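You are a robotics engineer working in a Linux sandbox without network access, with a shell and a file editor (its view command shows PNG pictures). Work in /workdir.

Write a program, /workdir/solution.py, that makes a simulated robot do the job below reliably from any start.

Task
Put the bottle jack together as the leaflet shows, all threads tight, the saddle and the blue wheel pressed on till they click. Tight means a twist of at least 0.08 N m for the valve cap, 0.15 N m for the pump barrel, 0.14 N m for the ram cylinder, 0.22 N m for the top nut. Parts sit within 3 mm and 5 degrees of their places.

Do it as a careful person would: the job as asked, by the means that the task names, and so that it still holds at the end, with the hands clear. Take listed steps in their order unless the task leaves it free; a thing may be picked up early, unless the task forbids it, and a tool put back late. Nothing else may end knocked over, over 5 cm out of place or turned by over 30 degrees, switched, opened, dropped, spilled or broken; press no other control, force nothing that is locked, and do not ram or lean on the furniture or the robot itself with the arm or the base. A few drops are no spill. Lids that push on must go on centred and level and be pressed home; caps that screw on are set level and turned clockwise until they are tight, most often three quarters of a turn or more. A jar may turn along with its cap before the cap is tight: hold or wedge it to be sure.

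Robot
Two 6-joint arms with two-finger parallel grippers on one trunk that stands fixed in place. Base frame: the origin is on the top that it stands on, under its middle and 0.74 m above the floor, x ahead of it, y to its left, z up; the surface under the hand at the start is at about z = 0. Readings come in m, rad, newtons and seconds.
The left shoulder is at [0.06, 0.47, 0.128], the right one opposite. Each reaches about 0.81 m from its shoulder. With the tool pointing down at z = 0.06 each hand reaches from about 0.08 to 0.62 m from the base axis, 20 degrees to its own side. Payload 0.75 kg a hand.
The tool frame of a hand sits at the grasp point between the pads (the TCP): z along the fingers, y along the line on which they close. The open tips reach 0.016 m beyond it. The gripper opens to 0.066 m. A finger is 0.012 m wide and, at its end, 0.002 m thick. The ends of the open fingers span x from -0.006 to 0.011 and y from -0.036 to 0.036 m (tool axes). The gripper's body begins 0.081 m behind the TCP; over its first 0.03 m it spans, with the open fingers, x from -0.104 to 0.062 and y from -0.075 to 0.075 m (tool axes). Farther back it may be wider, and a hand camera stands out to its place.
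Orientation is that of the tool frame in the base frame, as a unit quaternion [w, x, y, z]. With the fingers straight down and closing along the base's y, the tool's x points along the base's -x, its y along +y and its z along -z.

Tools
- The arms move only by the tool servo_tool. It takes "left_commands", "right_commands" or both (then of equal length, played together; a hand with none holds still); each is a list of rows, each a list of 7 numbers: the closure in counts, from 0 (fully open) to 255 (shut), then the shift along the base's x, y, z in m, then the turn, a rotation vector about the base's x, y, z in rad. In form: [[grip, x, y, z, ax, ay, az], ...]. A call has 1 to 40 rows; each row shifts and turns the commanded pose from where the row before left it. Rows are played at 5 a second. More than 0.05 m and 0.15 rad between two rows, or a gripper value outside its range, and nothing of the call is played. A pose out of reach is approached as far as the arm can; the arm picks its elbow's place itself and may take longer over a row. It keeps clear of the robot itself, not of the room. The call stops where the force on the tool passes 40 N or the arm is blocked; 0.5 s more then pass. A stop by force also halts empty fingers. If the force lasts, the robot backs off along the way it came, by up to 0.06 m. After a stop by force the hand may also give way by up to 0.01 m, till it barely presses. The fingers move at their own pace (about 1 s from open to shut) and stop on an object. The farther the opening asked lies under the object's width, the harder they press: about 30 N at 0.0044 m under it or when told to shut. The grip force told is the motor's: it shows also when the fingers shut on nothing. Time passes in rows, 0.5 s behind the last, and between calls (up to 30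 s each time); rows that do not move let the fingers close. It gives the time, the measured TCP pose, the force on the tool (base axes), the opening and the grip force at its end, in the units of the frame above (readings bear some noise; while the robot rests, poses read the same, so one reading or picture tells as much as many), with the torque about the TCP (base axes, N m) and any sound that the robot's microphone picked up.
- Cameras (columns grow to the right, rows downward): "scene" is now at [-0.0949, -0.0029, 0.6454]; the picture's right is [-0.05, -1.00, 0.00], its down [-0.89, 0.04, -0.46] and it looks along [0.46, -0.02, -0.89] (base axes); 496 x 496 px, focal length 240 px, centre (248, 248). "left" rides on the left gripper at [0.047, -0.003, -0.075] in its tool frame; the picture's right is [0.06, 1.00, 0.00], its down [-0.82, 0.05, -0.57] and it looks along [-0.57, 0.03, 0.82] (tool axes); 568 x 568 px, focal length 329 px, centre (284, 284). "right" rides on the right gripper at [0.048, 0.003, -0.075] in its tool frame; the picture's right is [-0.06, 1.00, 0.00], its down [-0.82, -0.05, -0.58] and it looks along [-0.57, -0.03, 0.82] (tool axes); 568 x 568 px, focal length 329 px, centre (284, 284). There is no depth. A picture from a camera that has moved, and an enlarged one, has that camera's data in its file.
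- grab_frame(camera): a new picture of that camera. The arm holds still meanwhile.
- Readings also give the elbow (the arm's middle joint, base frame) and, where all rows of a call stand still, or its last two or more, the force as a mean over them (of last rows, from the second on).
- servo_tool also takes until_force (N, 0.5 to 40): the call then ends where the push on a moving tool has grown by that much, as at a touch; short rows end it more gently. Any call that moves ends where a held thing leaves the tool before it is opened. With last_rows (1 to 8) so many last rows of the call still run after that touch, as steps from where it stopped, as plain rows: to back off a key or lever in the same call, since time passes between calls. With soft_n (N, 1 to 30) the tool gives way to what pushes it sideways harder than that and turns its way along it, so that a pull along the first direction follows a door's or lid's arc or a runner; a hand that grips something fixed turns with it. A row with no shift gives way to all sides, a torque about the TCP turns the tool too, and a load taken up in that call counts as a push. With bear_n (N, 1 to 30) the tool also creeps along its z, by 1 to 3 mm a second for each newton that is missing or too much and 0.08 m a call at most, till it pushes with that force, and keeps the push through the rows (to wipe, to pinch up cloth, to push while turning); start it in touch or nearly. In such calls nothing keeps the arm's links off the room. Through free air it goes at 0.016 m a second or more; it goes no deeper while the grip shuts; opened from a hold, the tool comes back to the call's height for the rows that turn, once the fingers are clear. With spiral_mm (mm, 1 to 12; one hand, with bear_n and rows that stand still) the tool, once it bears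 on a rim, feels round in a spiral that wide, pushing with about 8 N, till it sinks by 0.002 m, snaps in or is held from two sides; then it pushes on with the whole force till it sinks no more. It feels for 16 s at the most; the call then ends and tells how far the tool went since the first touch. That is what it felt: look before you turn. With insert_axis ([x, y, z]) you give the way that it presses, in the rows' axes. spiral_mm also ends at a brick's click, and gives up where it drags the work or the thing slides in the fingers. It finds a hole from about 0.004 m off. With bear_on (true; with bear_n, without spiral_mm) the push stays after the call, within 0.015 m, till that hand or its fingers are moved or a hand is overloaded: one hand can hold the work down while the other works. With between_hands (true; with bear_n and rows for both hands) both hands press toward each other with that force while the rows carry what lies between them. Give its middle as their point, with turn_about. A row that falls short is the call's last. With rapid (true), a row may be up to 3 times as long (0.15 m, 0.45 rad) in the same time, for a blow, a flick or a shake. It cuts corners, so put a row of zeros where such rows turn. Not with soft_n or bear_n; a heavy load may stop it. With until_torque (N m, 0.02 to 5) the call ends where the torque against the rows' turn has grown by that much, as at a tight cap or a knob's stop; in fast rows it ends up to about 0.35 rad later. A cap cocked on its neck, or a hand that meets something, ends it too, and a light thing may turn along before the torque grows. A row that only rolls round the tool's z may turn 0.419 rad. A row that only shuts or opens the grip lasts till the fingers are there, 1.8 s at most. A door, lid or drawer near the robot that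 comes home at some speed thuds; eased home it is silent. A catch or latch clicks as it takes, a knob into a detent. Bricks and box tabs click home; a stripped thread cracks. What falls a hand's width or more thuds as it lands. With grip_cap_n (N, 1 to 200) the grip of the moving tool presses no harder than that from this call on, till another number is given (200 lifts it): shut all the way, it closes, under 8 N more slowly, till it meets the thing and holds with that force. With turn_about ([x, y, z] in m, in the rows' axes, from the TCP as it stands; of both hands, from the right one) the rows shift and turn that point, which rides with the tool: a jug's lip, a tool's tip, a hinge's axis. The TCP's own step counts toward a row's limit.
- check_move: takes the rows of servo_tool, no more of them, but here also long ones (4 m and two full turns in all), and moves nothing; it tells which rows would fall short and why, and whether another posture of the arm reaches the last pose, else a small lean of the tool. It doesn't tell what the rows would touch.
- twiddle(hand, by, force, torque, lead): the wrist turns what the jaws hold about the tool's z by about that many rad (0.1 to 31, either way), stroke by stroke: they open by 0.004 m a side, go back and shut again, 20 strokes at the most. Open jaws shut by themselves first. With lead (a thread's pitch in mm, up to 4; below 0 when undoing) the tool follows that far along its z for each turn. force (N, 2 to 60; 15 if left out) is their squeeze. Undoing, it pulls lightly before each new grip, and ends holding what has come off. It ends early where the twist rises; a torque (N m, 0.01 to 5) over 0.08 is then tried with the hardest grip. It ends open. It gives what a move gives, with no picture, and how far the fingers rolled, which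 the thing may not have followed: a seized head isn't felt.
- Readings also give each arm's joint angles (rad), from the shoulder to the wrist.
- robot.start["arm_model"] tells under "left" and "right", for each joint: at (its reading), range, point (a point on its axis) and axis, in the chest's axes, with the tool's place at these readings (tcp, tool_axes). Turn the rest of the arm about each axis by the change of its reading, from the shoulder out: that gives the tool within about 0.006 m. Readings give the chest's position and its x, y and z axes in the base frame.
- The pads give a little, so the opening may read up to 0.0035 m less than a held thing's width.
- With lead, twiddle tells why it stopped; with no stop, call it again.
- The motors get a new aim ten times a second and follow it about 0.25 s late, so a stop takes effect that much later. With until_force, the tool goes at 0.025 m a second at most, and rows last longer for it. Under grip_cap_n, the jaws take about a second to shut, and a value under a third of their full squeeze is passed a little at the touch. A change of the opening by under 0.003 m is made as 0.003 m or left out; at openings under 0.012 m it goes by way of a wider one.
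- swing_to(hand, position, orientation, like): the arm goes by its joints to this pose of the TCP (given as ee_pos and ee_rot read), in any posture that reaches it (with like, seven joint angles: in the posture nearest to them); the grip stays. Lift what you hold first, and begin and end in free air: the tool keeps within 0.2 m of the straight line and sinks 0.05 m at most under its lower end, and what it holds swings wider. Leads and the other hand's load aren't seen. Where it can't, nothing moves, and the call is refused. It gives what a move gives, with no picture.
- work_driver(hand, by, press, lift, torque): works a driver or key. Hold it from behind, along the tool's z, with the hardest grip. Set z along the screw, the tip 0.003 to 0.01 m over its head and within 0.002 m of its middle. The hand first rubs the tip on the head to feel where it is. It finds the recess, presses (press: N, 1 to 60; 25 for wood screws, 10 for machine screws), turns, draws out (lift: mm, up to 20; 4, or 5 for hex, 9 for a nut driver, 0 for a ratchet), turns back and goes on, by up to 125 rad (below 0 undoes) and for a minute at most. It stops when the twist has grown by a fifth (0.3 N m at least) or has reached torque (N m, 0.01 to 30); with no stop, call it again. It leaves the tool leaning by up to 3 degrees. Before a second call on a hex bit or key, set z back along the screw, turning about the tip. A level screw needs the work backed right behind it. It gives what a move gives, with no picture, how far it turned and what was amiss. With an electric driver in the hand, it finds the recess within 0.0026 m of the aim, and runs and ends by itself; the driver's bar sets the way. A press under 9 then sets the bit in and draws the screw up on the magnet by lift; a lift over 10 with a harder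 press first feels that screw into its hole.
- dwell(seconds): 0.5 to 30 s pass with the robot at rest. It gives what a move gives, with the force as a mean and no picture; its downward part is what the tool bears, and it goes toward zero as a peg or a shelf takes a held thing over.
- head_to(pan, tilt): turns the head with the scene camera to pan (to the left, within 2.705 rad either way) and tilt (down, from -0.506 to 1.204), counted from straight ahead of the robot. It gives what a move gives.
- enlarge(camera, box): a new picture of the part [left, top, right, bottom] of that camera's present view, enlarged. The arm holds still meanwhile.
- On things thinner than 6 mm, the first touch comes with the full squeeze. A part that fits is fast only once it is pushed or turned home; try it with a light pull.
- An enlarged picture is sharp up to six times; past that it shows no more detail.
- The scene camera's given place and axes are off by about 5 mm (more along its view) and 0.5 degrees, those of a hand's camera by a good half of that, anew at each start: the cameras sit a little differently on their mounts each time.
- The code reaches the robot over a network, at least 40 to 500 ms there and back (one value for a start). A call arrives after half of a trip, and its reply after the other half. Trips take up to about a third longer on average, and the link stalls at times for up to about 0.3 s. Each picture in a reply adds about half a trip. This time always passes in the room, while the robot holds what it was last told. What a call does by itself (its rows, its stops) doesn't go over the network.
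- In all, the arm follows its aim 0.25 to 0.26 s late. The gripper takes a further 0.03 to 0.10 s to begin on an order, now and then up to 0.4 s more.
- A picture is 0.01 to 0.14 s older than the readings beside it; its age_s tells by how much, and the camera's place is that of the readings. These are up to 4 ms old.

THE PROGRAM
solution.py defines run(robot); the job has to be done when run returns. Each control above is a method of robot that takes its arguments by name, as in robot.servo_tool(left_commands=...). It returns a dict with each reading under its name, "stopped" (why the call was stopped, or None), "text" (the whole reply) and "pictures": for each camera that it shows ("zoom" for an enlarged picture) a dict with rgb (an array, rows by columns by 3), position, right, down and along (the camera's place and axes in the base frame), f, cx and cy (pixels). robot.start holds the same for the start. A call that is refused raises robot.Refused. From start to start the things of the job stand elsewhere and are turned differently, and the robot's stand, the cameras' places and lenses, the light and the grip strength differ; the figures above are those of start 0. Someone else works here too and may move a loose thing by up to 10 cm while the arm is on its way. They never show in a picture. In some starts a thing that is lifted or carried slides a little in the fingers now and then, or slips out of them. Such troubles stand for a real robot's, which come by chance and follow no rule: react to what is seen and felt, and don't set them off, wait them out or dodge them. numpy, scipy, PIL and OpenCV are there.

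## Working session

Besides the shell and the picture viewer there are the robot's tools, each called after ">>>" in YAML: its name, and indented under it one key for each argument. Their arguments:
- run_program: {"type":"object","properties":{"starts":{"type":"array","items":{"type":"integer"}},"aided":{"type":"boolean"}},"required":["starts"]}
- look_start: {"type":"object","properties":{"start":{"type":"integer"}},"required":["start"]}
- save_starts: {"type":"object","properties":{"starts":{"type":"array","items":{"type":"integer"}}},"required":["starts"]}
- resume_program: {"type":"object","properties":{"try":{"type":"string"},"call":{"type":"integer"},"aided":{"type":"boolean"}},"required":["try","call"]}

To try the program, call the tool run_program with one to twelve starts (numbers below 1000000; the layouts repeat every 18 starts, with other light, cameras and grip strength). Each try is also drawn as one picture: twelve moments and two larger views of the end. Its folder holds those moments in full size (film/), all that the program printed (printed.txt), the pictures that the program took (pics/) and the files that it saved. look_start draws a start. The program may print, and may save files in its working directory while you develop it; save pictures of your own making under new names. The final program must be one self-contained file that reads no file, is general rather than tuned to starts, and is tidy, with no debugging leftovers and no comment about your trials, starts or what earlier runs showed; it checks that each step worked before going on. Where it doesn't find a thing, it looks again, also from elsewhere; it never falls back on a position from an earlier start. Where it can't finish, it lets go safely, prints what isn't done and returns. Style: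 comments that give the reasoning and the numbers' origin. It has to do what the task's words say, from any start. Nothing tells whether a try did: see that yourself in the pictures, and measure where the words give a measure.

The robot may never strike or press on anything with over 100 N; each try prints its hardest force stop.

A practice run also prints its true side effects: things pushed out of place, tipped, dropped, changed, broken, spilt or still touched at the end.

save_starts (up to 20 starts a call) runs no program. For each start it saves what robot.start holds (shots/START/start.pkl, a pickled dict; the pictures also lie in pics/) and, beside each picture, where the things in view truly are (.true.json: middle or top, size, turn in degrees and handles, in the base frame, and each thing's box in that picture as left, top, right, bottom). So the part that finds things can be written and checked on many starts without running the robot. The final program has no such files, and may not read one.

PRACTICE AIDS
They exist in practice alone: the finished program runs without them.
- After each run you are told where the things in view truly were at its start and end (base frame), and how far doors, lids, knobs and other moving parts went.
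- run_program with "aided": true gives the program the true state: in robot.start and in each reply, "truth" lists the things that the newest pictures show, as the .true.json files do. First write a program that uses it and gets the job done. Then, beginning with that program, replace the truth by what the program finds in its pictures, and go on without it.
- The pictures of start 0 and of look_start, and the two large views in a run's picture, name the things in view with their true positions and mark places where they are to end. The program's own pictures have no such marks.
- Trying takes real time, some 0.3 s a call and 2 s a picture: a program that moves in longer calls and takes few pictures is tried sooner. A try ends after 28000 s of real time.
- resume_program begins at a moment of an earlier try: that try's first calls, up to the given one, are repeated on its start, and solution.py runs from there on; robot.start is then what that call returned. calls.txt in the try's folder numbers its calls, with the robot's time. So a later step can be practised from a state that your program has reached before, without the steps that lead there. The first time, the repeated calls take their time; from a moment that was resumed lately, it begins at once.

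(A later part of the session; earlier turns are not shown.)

```bash
cd /workdir; cat > /tmp/sv.py <<'EOF'
import json,glob,collections
D=collections.defaultdict(list)
for s in range(18):
    seen={}
    for c in ('scene','left','right'):
        for t in json.load(open(f'shots/{s}/pics/000_{c}.true.json'))['things']:
            seen[(t['name'],tuple(t['centre']))]=t
    for t in seen.values(): D[t['name']].append((s,t))
for n,l in D.items():
    print(n,l[0][1]['size'])
    print('   ',' | '.join(f"{s}:{t['centre'][0]:.2f},{t['centre'][1]:.2f},{t['centre'][2]:.3f} y{t['yaw']:.0f} t{t['tilt']}" for s,t in l))
EOF
python3 /tmp/sv.py
```

```text
jack base [0.174, 0.094, 0.102]
    0:0.20,-0.04,0.051 y151 t0 | 1:0.19,-0.02,0.051 y96 t0 | 2:0.34,-0.03,0.051 y-20 t0 | 3:0.28,0.06,0.051 y-90 t0 | 4:0.34,0.01,0.051 y-90 t0 | 5:0.16,-0.02,0.051 y139 t0 | 6:0.33,-0.05,0.051 y110 t0 | 7:0.23,0.01,0.051 y-90 t0 | 8:0.23,0.18,0.051 y-25 t0 | 9:0.41,-0.11,0.051 y5 t0 | 10:0.28,0.09,0.051 y32 t0 | 11:0.35,0.02,0.051 y-93 t0 | 12:0.13,-0.14,0.051 y-91 t0 | 13:0.33,0.07,0.051 y-1 t0 | 14:0.27,0.09,0.051 y-111 t0 | 15:0.46,0.09,0.051 y98 t0 | 16:0.41,0.01,0.051 y22 t0 | 17:0.34,0.05,0.051 y-72 t0
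check valve [0.012, 0.012, 0.024]
    0:0.38,0.30,0.012 y123 t0 | 0:0.33,0.31,0.012 y-7 t0 | 1:0.31,0.16,0.012 y97 t0 | 2:0.26,0.10,0.012 y-120 t0 | 2:0.33,0.19,0.012 y166 t0 | 3:0.37,0.18,0.012 y-30 t0 | 4:0.42,-0.07,0.012 y31 t0 | 5:0.28,-0.22,0.012 y-93 t0 | 6:0.37,0.27,0.012 y144 t0 | 7:0.21,-0.24,0.012 y-177 t0 | 9:0.12,0.25,0.012 y45 t0 | 11:0.44,-0.10,0.012 y-74 t0 | 11:0.25,0.07,0.012 y-131 t0 | 12:0.28,-0.24,0.012 y-14 t0 | 12:0.51,0.20,0.012 y-83 t0 | 13:0.40,-0.02,0.012 y-26 t0 | 14:0.45,0.05,0.012 y-115 t0 | 15:0.41,0.21,0.012 y1 t0 | 16:0.44,-0.18,0.012 y-50 t0 | 17:0.34,0.21,0.012 y-146 t0
copper washer [0.027, 0.027, 0.002]
    0:0.36,0.11,0.017 y-89 t0 | 1:0.39,0.11,0.017 y-98 t0 | 2:0.43,0.14,0.017 y-82 t0 | 3:0.43,0.32,0.017 y-96 t0 | 4:0.43,0.18,0.017 y-88 t0 | 6:0.43,0.14,0.017 y-90 t0 | 7:0.34,0.16,0.017 y-91 t0 | 8:0.41,0.25,0.017 y-90 t0 | 9:0.44,0.22,0.017 y-84 t0 | 10:0.45,0.22,0.017 y-90 t0 | 11:0.44,0.17,0.017 y-90 t0 | 13:0.46,0.22,0.017 y-89 t0 | 14:0.40,0.21,0.017 y-94 t0 | 15:0.43,0.32,0.017 y-99 t0 | 16:0.45,0.17,0.017 y-90 t0 | 17:0.45,0.17,0.017 y-90 t0
return spring [0.022, 0.022, 0.02]
    0:0.20,-0.21,0.010 y-124 t0 | 1:0.38,-0.29,0.010 y3 t0 | 2:0.22,-0.14,0.010 y107 t0 | 3:0.36,-0.17,0.010 y-20 t0 | 4:0.25,0.11,0.010 y23 t0 | 5:0.12,-0.24,0.010 y-45 t0 | 6:0.16,-0.27,0.010 y104 t0 | 7:0.44,-0.23,0.010 y-162 t0 | 8:0.31,-0.18,0.010 y-114 t0 | 9:0.22,-0.36,0.010 y47 t0 | 10:0.21,-0.24,0.010 y-139 t0 | 11:0.45,-0.04,0.010 y-107 t0 | 12:0.50,-0.33,0.010 y-165 t0 | 13:0.25,-0.03,0.010 y-46 t0 | 14:0.14,-0.25,0.010 y48 t0 | 15:0.14,0.03,0.010 y79 t0 | 16:0.29,-0.36,0.010 y-100 t0 | 17:0.39,-0.12,0.010 y171 t0
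pump plunger [0.025, 0.025, 0.042]
    0:0.27,0.16,0.021 y106 t0 | 1:0.31,0.04,0.021 y-65 t0 | 2:0.57,0.34,0.021 y-68 t0 | 3:0.47,0.13,0.021 y-127 t0 | 4:0.31,0.16,0.021 y-134 t0 | 5:0.34,0.05,0.021 y72 t0 | 6:0.46,0.36,0.021 y100 t0 | 7:0.33,-0.07,0.021 y6 t0 | 8:0.24,0.37,0.021 y22 t0 | 9:0.33,0.19,0.021 y-46 t0 | 10:0.64,0.39,0.021 y15 t0 | 11:0.49,0.04,0.021 y-60 t0 | 12:0.17,0.16,0.021 y16 t0 | 13:0.40,0.21,0.021 y41 t0 | 14:0.17,0.28,0.021 y81 t0 | 15:0.30,0.15,0.021 y-31 t0 | 16:0.36,0.14,0.021 y-60 t0 | 17:0.19,0.28,0.021 y-18 t0
tank seal [0.053, 0.053, 0.005]
    0:0.38,0.24,0.019 y-89 t0 | 0:0.38,0.17,0.019 y-89 t0 | 1:0.42,0.25,0.019 y-98 t0 | 1:0.41,0.17,0.019 y-98 t0 | 2:0.43,0.28,0.019 y-82 t0 | 2:0.45,0.20,0.019 y-82 t0 | 3:0.46,0.46,0.019 y-96 t0 | 3:0.45,0.38,0.019 y-96 t0 | 4:0.45,0.32,0.019 y-88 t0 | 4:0.45,0.24,0.019 y-88 t0 | 5:0.42,0.31,0.019 y-90 t0 | 5:0.42,0.23,0.019 y-90 t0 | 6:0.45,0.28,0.019 y-90 t0 | 6:0.45,0.20,0.019 y-90 t0 | 7:0.36,0.30,0.019 y-91 t0 | 7:0.36,0.22,0.019 y-91 t0 | 8:0.43,0.39,0.019 y-90 t0 | 8:0.43,0.31,0.019 y-90 t0 | 9:0.45,0.36,0.019 y-84 t0 | 9:0.45,0.28,0.019 y-84 t0 | 10:0.47,0.36,0.019 y-90 t0 | 10:0.47,0.28,0.019 y-90 t0 | 11:0.46,0.31,0.019 y-90 t0 | 11:0.46,0.23,0.019 y-90 t0 | 12:0.42,0.24,0.019 y-90 t0 | 12:0.42,0.16,0.019 y-90 t0 | 13:0.47,0.36,0.019 y-89 t0 | 13:0.47,0.28,0.019 y-89 t0 | 14:0.43,0.35,0.019 y-94 t0 | 14:0.42,0.27,0.019 y-94 t0 | 15:0.47,0.45,0.019 y-99 t0 | 15:0.46,0.37,0.019 y-99 t0 | 16:0.47,0.31,0.019 y-90 t0 | 16:0.47,0.23,0.019 y-90 t0 | 17:0.47,0.31,0.019 y-90 t0 | 17:0.47,0.23,0.019 y-90 t0
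jack ram [0.022, 0.022, 0.146]
    0:0.34,-0.21,0.073 y-120 t0 | 1:0.37,-0.23,0.073 y-73 t0 | 2:0.54,-0.26,0.073 y-108 t0 | 3:0.52,-0.15,0.073 y-67 t0 | 4:0.57,-0.25,0.073 y-87 t0 | 5:0.42,-0.26,0.073 y-87 t0 | 6:0.51,-0.28,0.073 y-81 t0 | 7:0.39,-0.21,0.073 y-112 t0 | 8:0.35,-0.10,0.073 y-79 t0 | 9:0.55,-0.27,0.073 y-59 t0 | 10:0.45,-0.23,0.073 y-123 t0 | 11:0.43,-0.16,0.073 y-120 t0 | 12:0.45,-0.30,0.073 y-97 t0 | 13:0.39,-0.14,0.073 y-71 t0 | 14:0.50,-0.24,0.073 y-68 t0 | 15:0.50,-0.20,0.073 y-91 t0 | 16:0.44,-0.24,0.073 y-65 t0 | 17:0.45,-0.21,0.073 y-62 t0
oil tank [0.049, 0.049, 0.09]
    0:0.40,-0.01,0.045 y-111 t0 | 1:0.52,0.22,0.045 y-39 t0 | 2:0.26,0.21,0.045 y55 t0 | 3:0.35,0.47,0.045 y-175 t0 | 4:0.34,0.39,0.045 y43 t0 | 5:0.41,0.06,0.045 y-22 t0 | 6:0.31,0.16,0.045 y63 t0 | 7:0.47,0.28,0.045 y-148 t0 | 8:0.37,0.02,0.045 y125 t0 | 9:0.27,-0.07,0.045 y-124 t0 | 10:0.38,0.34,0.045 y79 t0 | 11:0.19,0.01,0.045 y-52 t0 | 12:0.07,0.15,0.045 y96 t0 | 13:0.18,0.09,0.045 y-148 t0 | 14:0.14,0.18,0.045 y157 t0 | 15:0.32,0.23,0.045 y-29 t0 | 16:0.40,0.44,0.045 y175 t0 | 17:0.07,0.08,0.045 y53 t0
pump lever [0.107, 0.019, 0.019]
    0:0.40,-0.32,0.009 y-130 t0 | 1:0.19,-0.33,0.009 y-3 t0 | 2:0.26,-0.34,0.009 y0 t0 | 3:0.33,-0.10,0.009 y-26 t0 | 4:0.21,-0.07,0.009 y162 t0 | 5:0.31,-0.27,0.009 y24 t0 | 6:0.35,-0.25,0.009 y164 t0 | 7:0.36,0.04,0.009 y16 t0 | 8:0.15,-0.06,0.009 y-150 t0 | 9:0.44,-0.25,0.009 y43 t0 | 10:0.21,-0.13,0.009 y154 t0 | 11:0.11,-0.28,0.009 y34 t0 | 12:0.28,-0.47,0.009 y-33 t0 | 13:0.29,-0.17,0.009 y-141 t0 | 14:0.02,-0.28,0.009 y-3 t0 | 15:0.29,-0.20,0.009 y-154 t0 | 16:0.28,-0.17,0.009 y-71 t0 | 17:0.36,-0.20,0.009 y115 t0
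pivot pin [0.019, 0.056, 0.019]
    0:0.23,-0.40,0.010 y168 t0 | 1:0.52,-0.31,0.010 y174 t0 | 2:0.55,-0.39,0.010 y143 t0 | 3:0.46,0.02,0.010 y169 t0 | 4:0.44,-0.23,0.010 y-168 t0 | 5:0.11,-0.30,0.010 y-85 t0 | 6:0.28,-0.38,0.010 y-158 t0 | 7:0.33,-0.15,0.010 y114 t0 | 8:0.40,-0.07,0.010 y3 t0 | 9:0.29,-0.31,0.010 y-19 t0 | 10:0.30,-0.22,0.010 y-110 t0 | 11:0.32,-0.22,0.010 y20 t0 | 12:0.41,-0.12,0.010 y74 t0 | 13:0.40,-0.30,0.010 y144 t0 | 14:0.04,-0.10,0.010 y165 t0 | 15:0.12,-0.30,0.010 y22 t0 | 16:0.10,-0.36,0.010 y89 t0 | 17:0.28,-0.34,0.010 y-89 t0
jack handle [0.165, 0.021, 0.021]
    0:0.40,-0.17,0.011 y74 t0 | 1:0.38,-0.41,0.011 y-109 t0 | 2:0.41,-0.24,0.011 y-103 t0 | 3:0.34,-0.26,0.011 y33 t0 | 4:0.29,-0.21,0.011 y18 t0 | 5:0.38,-0.40,0.011 y-162 t0 | 6:0.43,-0.03,0.011 y-88 t0 | 7:0.07,-0.26,0.011 y-167 t0 | 8:0.30,-0.29,0.011 y-143 t0 | 9:0.40,-0.41,0.011 y156 t0 | 10:0.46,-0.40,0.011 y118 t0 | 11:0.42,-0.26,0.011 y-42 t0 | 12:0.38,-0.28,0.011 y114 t0 | 13:0.49,-0.21,0.011 y92 t0 | 14:0.29,-0.11,0.011 y-18 t0 | 15:0.43,-0.31,0.011 y157 t0 | 16:0.47,-0.35,0.011 y-156 t0 | 17:0.14,-0.05,0.011 y-135 t0
valve cap [0.028, 0.028, 0.025]
    0:0.29,0.22,0.013 y179 t0 | 0:0.47,0.26,0.013 y137 t0 | 1:0.24,0.17,0.013 y-68 t0 | 1:0.23,0.26,0.013 y49 t0 | 2:0.20,0.04,0.013 y-1 t0 | 2:0.17,0.34,0.013 y-67 t0 | 3:0.31,0.39,0.013 y166 t0 | 3:0.27,0.20,0.013 y84 t0 | 4:0.30,0.22,0.013 y-92 t0 | 4:0.26,0.22,0.013 y-3 t0 | 5:0.28,0.17,0.013 y159 t0 | 5:0.47,0.43,0.013 y-178 t0 | 6:0.22,0.11,0.013 y-29 t0 | 6:0.27,0.28,0.013 y50 t0 | 7:0.17,0.35,0.013 y36 t0 | 7:0.25,0.42,0.013 y-14 t0 | 8:0.44,-0.01,0.013 y-85 t0 | 8:0.03,0.19,0.013 y-56 t0 | 9:0.29,0.03,0.013 y-103 t0 | 9:0.26,0.37,0.013 y96 t0 | 10:0.14,0.27,0.013 y131 t0 | 10:0.46,0.43,0.013 y-9 t0 | 11:0.38,0.32,0.013 y138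 t0 | 11:0.34,0.23,0.013 y34 t0 | 12:0.34,-0.00,0.013 y-99 t0 | 12:0.29,0.34,0.013 y-1 t0 | 13:0.29,0.33,0.013 y-133 t0 | 13:0.13,0.34,0.013 y-80 t0 | 14:0.33,0.35,0.013 y-170 t0 | 14:0.13,0.34,0.013 y-4 t0 | 15:0.35,0.53,0.013 y167 t0 | 15:0.20,0.34,0.013 y98 t0 | 16:0.28,0.37,0.013 y-92 t0 | 16:0.29,0.17,0.013 y-147 t0 | 17:0.07,0.26,0.013 y1 t0 | 17:0.30,0.26,0.013 y83 t0
pump barrel [0.025, 0.025, 0.041]
    0:0.17,0.17,0.013 y-160 t90 | 1:0.31,-0.06,0.013 y-119 t90 | 2:0.34,-0.18,0.013 y3 t90 | 3:0.45,-0.07,0.013 y-138 t90 | 4:0.15,-0.22,0.013 y62 t90 | 5:0.33,-0.19,0.013 y92 t90 | 6:0.54,-0.34,0.013 y-94 t90 | 7:0.10,-0.06,0.013 y46 t90 | 8:0.16,-0.20,0.013 y-72 t90 | 9:0.31,-0.23,0.013 y-116 t90 | 10:0.12,0.13,0.013 y139 t90 | 11:0.43,-0.36,0.013 y-70 t90 | 12:0.23,0.12,0.013 y-176 t90 | 13:0.07,-0.07,0.013 y173 t90 | 14:0.26,-0.20,0.013 y-27 t90 | 15:0.31,-0.05,0.013 y-9 t90 | 16:0.20,-0.02,0.013 y-141 t90 | 17:0.19,-0.30,0.013 y-10 t90
top nut [0.054, 0.053, 0.026]
    1:0.12,0.32,0.013 y-79 t0 | 5:0.04,0.18,0.013 y19 t0 | 8:0.32,0.41,0.013 y-159 t0 | 10:0.29,0.44,0.013 y8 t0
ram cylinder [0.031, 0.031, 0.115]
    3:0.12,0.24,0.015 y104 t90 | 4:0.10,0.28,0.015 y-167 t90 | 5:0.35,-0.06,0.015 y-130 t90 | 6:0.34,0.37,0.015 y89 t90 | 7:0.19,0.24,0.015 y-14 t90 | 8:0.54,0.39,0.015 y125 t90 | 9:0.37,0.08,0.015 y-71 t90 | 10:0.40,-0.04,0.015 y22 t90 | 12:0.27,-0.10,0.015 y14 t90 | 13:0.49,0.08,0.015 y70 t90 | 14:0.44,0.00,0.015 y-138 t90 | 15:0.35,0.05,0.015 y-108 t90 | 16:0.18,0.16,0.015 y-106 t90 | 17:0.48,0.01,0.015 y-112 t90
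```

View /workdir/runs/004_start0/pics/003_left.png

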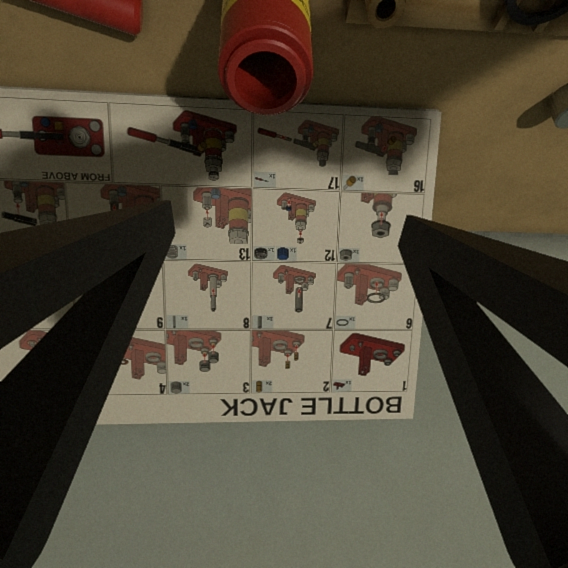

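```bash
cd /workdir; cat > /tmp/m.py <<'EOF'
import pickle,numpy as np
from PIL import Image
W=Image.new('RGB',(400*4,260*5))
for s in range(18):
    d=pickle.load(open(f'shots/{s}/start.pkl','rb'))
    im=Image.fromarray(d['pictures']['scene']['rgb']).crop((48,90,448,350))
    W.paste(im,(400*(s%4),260*(s//4)))
    p=d['pictures']
    print(s,np.round(p['scene']['position'],3),p['scene']['f'],p['left']['f'],p['right']['f'],d['chest position'],d['head pan, tilt'],d['left_ee_pos'],d['right_ee_pos'], d['arm_model']['left']['point'][1])
W.save('/tmp/a.png')
EOF
python3 /tmp/m.py
```

```text
0 [-0.095 -0.003  0.645] 239.5 329.1 329.1 [-0.0001, -0.0, 0.128] [-0.045, 1.093] [0.3477, 0.0599, 0.2197] [0.2985, -0.1889, 0.2738] [0.06, 0.47, 0.0]
1 [-0.091 -0.002  0.647] 223.7 329.1 329.1 [0.0, 0.0001, 0.1279] [-0.023, 1.054] [0.2887, 0.0003, 0.2192] [0.4045, -0.3962, 0.2483] [0.06, 0.47, 0.0]
2 [-0.089  0.002  0.651] 250.4 329.1 329.1 [-0.0, 0.0, 0.128] [0.03, 1.012] [0.2889, -0.0024, 0.2194] [0.3014, -0.2901, 0.2925] [0.06, 0.47, 0.0]
3 [-0.09   0.013  0.651] 208.9 329.1 329.1 [-0.0001, 0.0, 0.1281] [0.187, 1.011] [0.3327, 0.1175, 0.262] [0.3189, -0.149, 0.221] [0.06, 0.47, 0.0]
4 [-0.091  0.003  0.649] 207.0 329.1 329.1 [0.0002, -0.0001, 0.128] [0.038, 1.04] [0.3357, 0.1075, 0.2196] [0.3318, -0.1199, 0.2194] [0.06, 0.47, 0.0]
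5 [-0.087 -0.003  0.654] 197.8 329.1 329.1 [-0.0, 0.0001, 0.1279] [-0.038, 0.974] [0.3952, 0.471, 0.2029] [0.3457, -0.4169, 0.3313] [0.06, 0.47, 0.0]
6 [-0.088  0.002  0.652] 210.4 329.1 329.1 [0.0, 0.0001, 0.128] [0.03, 0.991] [0.3419, 0.0855, 0.2443] [0.2866, -0.2066, 0.2967] [0.06, 0.47, 0.0]
7 [-0.096  0.003  0.644] 240.6 329.1 329.1 [-0.0001, 0.0001, 0.128] [0.054, 1.115] [0.2842, 0.0472, 0.2673] [0.4317, -0.3998, 0.2462] [0.06, 0.47, 0.0]
8 [-0.091  0.005  0.649] 248.9 329.1 329.1 [0.0, -0.0001, 0.1281] [0.077, 1.04] [0.324, 0.1395, 0.2214] [0.3422, -0.0872, 0.2203] [0.06, 0.47, 0.0]
9 [-0.086 -0.001  0.654] 224.6 329.1 329.1 [0.0001, 0.0001, 0.1279] [-0.014, 0.963] [0.3966, 0.4703, 0.2603] [0.3814, -0.4314, 0.2658] [0.06, 0.47, 0.0]
10 [-0.086  0.001  0.655] 237.7 329.1 329.1 [-0.0, -0.0, 0.1281] [0.01, 0.955] [0.3916, 0.6177, 0.2105] [0.3841, -0.3243, 0.2221] [0.06, 0.47, 0.0]
11 [-0.093  0.005  0.648] 206.4 329.1 329.1 [-0.0001, 0.0, 0.1279] [0.068, 1.061] [0.3348, 0.1085, 0.2198] [0.3221, -0.1437, 0.2595] [0.06, 0.47, 0.0]
12 [-0.089 -0.01   0.652] 209.2 329.1 329.1 [-0.0001, -0.0002, 0.1281] [-0.136, 1.002] [0.3966, 0.4704, 0.2608] [0.3021, -0.3936, 0.266] [0.06, 0.47, 0.0]
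13 [-0.098  0.006  0.643] 201.3 329.1 329.1 [-0.0, 0.0, 0.128] [0.091, 1.131] [0.3371, 0.1018, 0.2206] [0.329, -0.127, 0.2412] [0.06, 0.47, 0.0]
14 [-0.092 -0.002  0.648] 225.4 329.1 329.1 [-0.0002, 0.0001, 0.1279] [-0.03, 1.056] [0.3511, 0.0346, 0.2186] [0.2836, -0.2109, 0.3148] [0.06, 0.47, 0.0]
15 [-0.092  0.009  0.648] 248.0 329.1 329.1 [-0.0, -0.0002, 0.1279] [0.136, 1.051] [0.3426, 0.083, 0.2549] [0.3659, -0.2, 0.2211] [0.06, 0.47, 0.0]
16 [-0.086  0.002  0.655] 191.0 329.1 329.1 [0.0002, -0.0001, 0.1279] [0.028, 0.96] [0.3479, 0.054, 0.2203] [0.3312, -0.2544, 0.2638] [0.06, 0.47, 0.0]
17 [-0.09  -0.007  0.65 ] 200.5 329.1 329.1 [-0.0, -0.0001, 0.1283] [-0.098, 1.021] [0.3462, 0.0654, 0.2202] [0.3178, -0.1527, 0.2215] [0.06, 0.47, 0.0]
```

View /tmp/a.png

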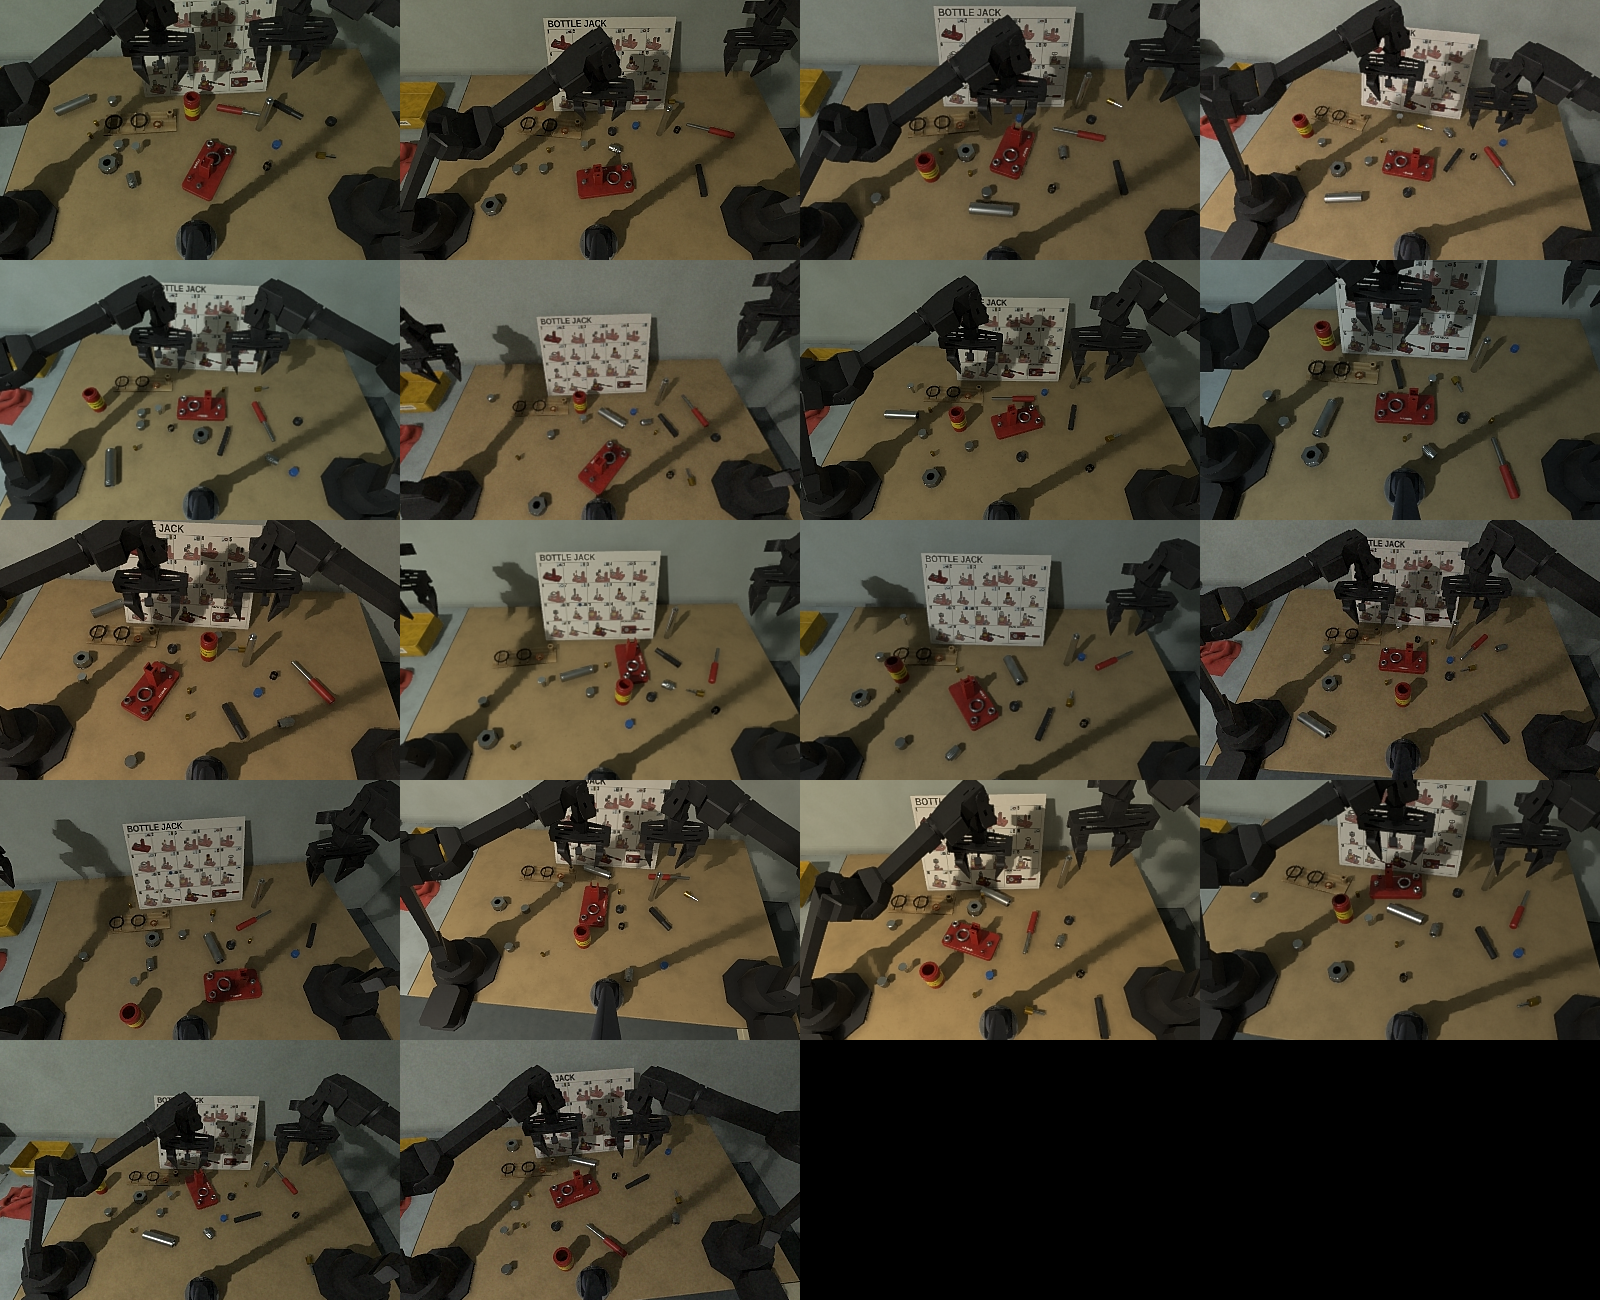

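```bash
mkdir -p /workdir/dev; cd /workdir; cat > solution.py <<'EOF'
import numpy as np, pickle, os, sys, time
from scipy.spatial.transform import Rotation as R
def q(Rm):
    x=Rm.as_quat(); return [x[3],x[0],x[1],x[2]]
D=R.from_quat([0,1,0,0])
def run(robot):
    print(os.getcwd(), os.cpu_count(), sys.version)
    log=[]
    def rec(tag,r):
        log.append((tag,r)); return r
    robot.swing_to(hand='right',position=[0.25,-0.45,0.28],orientation=[0,0,1,0])
    robot.swing_to(hand='left',position=[0.25,0.45,0.28],orientation=[0,0,1,0])
    parts={'valve':(0.332,0.314,.012,.02),'washer':(0.361,0.107,0.017,.05),'plunger':(0.271,0.164,0.021,.03),'seal':(0.377,0.165,0.019,.04),'tank':(0.404,-0.005,0.045,.06),
      'cap':(0.29,0.221,0.013,.02),'barrel':(0.173,0.173,0.013,.03),'cyl':(0.454,0.389,0.015,.07),'nut':(0.229,0.246,0.013,.035),'base':(0.201,-0.045,0.04,.1),
      'spring':(0.201,-0.215,0.01,.02),'ram':(0.338,-0.215,0.073,.08),'lever':(0.403,-0.319,0.009,.06),'pin':(0.225,-0.397,0.01,.035),'handle':(0.403,-0.166,0.011,.09),'wheel':(0.275,-0.245,0.01,.03),'saddle':(0.36,-0.43,0.01,.03)}
    for name,(x,y,z,rad) in parts.items():
        hand='left' if y>-0.1 else 'right'
        if name=='spring': robot.swing_to(hand='left',position=[0.25,0.45,0.28],orientation=[0,0,1,0])
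        sy=0.47 if hand=='left' else -0.47
        az=np.arctan2(y-sy,x-0.06)
        for k,(tilt,dist,daz) in enumerate(((-0.45,0.28,0),(0.1,0.36,0.0))):
            Rm=R.from_rotvec([0,0,az+daz])*R.from_rotvec([0,-tilt,0])*D
            cam=np.array([x,y,z])-dist*Rm.apply([-0.57,0,0.82])
            p=cam-Rm.apply([0.047,0,-0.075])
            p[2]=max(p[2],0.19)
            try:
                r=robot.swing_to(hand=hand,position=p.tolist(),orientation=q(Rm))
            except robot.Refused as e:
                print(name,k,'refused',e); continue
            robot.dwell(seconds=0.5)
            r=rec((name,k,'full'),robot.grab_frame(camera=hand))
            c=r['pictures'][hand]; d=np.array([x,y,z])-c['position']
            u=c['cx']+c['f']*(d@c['right'])/(d@c['along']); v=c['cy']+c['f']*(d@c['down'])/(d@c['along'])
            h=max(48,c['f']*rad/np.linalg.norm(d)+28)
            rec((name,k,'zoom'),robot.enlarge(camera=hand,box=[int(u-h),int(v-h),int(u-h)+int(2*h),int(v-h)+int(2*h)]))
    print(log[0][1].keys(), log[1][1].keys(), log[1][1]['text'])
    pickle.dump(log,open('log.pkl','wb'))
EOF
```

```text
(no output)
```

>>> run_program:
  starts: [0]
  aided: true

```text
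start 0: the program ran to its end; ended at 147 s after 133 calls; force stops 0; side effects: none; picture: runs/005_start0/film.png
truly, at the start (base frame, m): jack base middle [0.201, -0.045, 0.051], turned 151.0 degrees; check valve middle [0.378, 0.303, 0.012], turned 123.0 degrees; check valve middle [0.332, 0.314, 0.012], turned -7.0 degrees; copper washer middle [0.361, 0.107, 0.017], turned -89.0 degrees; return spring middle [0.201, -0.215, 0.01], turned -124.0 degrees; pump plunger middle [0.271, 0.164, 0.021], turned 106.0 degrees; tank seal middle [0.375, 0.245, 0.019], turned -89.0 degrees; tank seal middle [0.377, 0.165, 0.019], turned -89.0 degrees; jack ram middle [0.338, -0.215, 0.073], turned -120.0 degrees; oil tank middle [0.404, -0.005, 0.045], turned -111.0 degrees; pump lever middle [0.403, -0.319, 0.009], turned -130.0 degrees; pivot pin middle [0.225, -0.397, 0.01], turned 168.0 degrees; jack handle middle [0.403, -0.166, 0.011], turned 74.0 degrees; valve cap middle [0.29, 0.221, 0.013], turned 179.0 degrees; valve cap middle [0.466, 0.261, 0.013], turned 137.0 degrees; pump barrel middle [0.173, 0.173, 0.013], turned -160.0 degrees
truly, at the end (base frame, m): jack base middle [0.201, -0.045, 0.051], turned 151.0 degrees; check valve middle [0.332, 0.314, 0.012], turned -7.0 degrees; copper washer middle [0.361, 0.107, 0.017], turned -89.0 degrees; return spring middle [0.201, -0.215, 0.01], turned -124.0 degrees; pump plunger middle [0.271, 0.164, 0.021], turned 106.0 degrees; tank seal middle [0.375, 0.245, 0.019], turned -89.0 degrees; tank seal middle [0.377, 0.165, 0.019], turned -89.0 degrees; jack ram middle [0.338, -0.215, 0.073], turned -120.0 degrees; oil tank middle [0.404, -0.005, 0.045], turned -111.0 degrees; pump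 lever middle [0.403, -0.319, 0.009], turned -130.0 degrees; pivot pin middle [0.225, -0.397, 0.01], turned 168.0 degrees; jack handle middle [0.403, -0.166, 0.011], turned 74.0 degrees; valve cap middle [0.29, 0.221, 0.013], turned 179.0 degrees; valve cap middle [0.466, 0.261, 0.013], turned 137.0 degrees; pump barrel middle [0.173, 0.173, 0.013], turned -160.0 degrees; ram cylinder middle [0.454, 0.389, 0.015], turned -61.0 degrees
/workdir/runs/005_start0 2 3.13.15 (main, Aug  5 2026, 12:25:43) [GCC 15.3.0]
tank 0 refused it found no way there; nothing moved
base 0 refused it found no way there; nothing moved
dict_keys(['stopped', 'text', 'taken', 'truth', 'pictures']) dict_keys(['stopped', 'text', '5.51 times; it has an f, cx and cy of its own', 'truth', 'pictures']) 5.51 times; it has an f, cx and cy of its own
```

```bash
cd /workdir; ls runs/005_start0
```

```text
calls.txt
film
film.png
log.pkl
pics
printed.txt
solution.py
```

```bash
cd /workdir; cat > /tmp/m.py <<'EOF'
import pickle,numpy as np
from PIL import Image, ImageDraw
log=pickle.load(open('runs/005_start0/log.pkl','rb'))
z=[(t,r) for t,r in log if t[2]=='zoom']
def sheet(names,fn):
    zz=[(t,r) for t,r in z if t[0] in names]
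    W=Image.new('RGB',(480*4,480*((len(zz)+3)//4)))
    for i,(t,r) in enumerate(zz):
        im=Image.fromarray(r['pictures']['zoom']['rgb'][::-1,::-1]).resize((480,480),Image.LANCZOS)
        ImageDraw.Draw(im).text((3,3),str(t))
        W.paste(im,(480*(i%4),480*(i//4)))
    W.save(fn)
sheet(['valve','washer','plunger','seal','cap','barrel'],'/tmp/a.png')
sheet(['tank','cyl','nut','base','spring','ram'],'/tmp/b.png')
sheet(['lever','pin','handle','wheel','saddle'],'/tmp/c.png')
seen={}
for t,r in log:
    for x in r['truth']: seen[x['name']]=x
for k in seen: print(seen[k])
EOF
python3 /tmp/m.py | tail -5
```

```text
{'name': 'pivot pin', 'centre': [0.225, -0.397, 0.01], 'size': [0.019, 0.056, 0.019], 'yaw': 168.0, 'tilt': 0, 'foot_top_z': [0.0, 0.019]}
{'name': 'jack handle', 'centre': [0.403, -0.166, 0.011], 'size': [0.165, 0.021, 0.021], 'yaw': 74.0, 'tilt': 0, 'foot_top_z': [0.0, 0.021]}
{'name': 'valve cap', 'centre': [0.466, 0.261, 0.013], 'size': [0.028, 0.028, 0.025], 'yaw': 137.0, 'tilt': 0, 'foot_top_z': [0.0, 0.025]}
{'name': 'pump barrel', 'centre': [0.173, 0.173, 0.013], 'size': [0.025, 0.025, 0.041], 'yaw': -160.0, 'tilt': 90, 'foot_top_z': [0.0, 0.025]}
{'name': 'ram cylinder', 'centre': [0.454, 0.389, 0.015], 'size': [0.031, 0.031, 0.115], 'yaw': -61.0, 'tilt': 90, 'foot_top_z': [0.0, 0.031]}
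```

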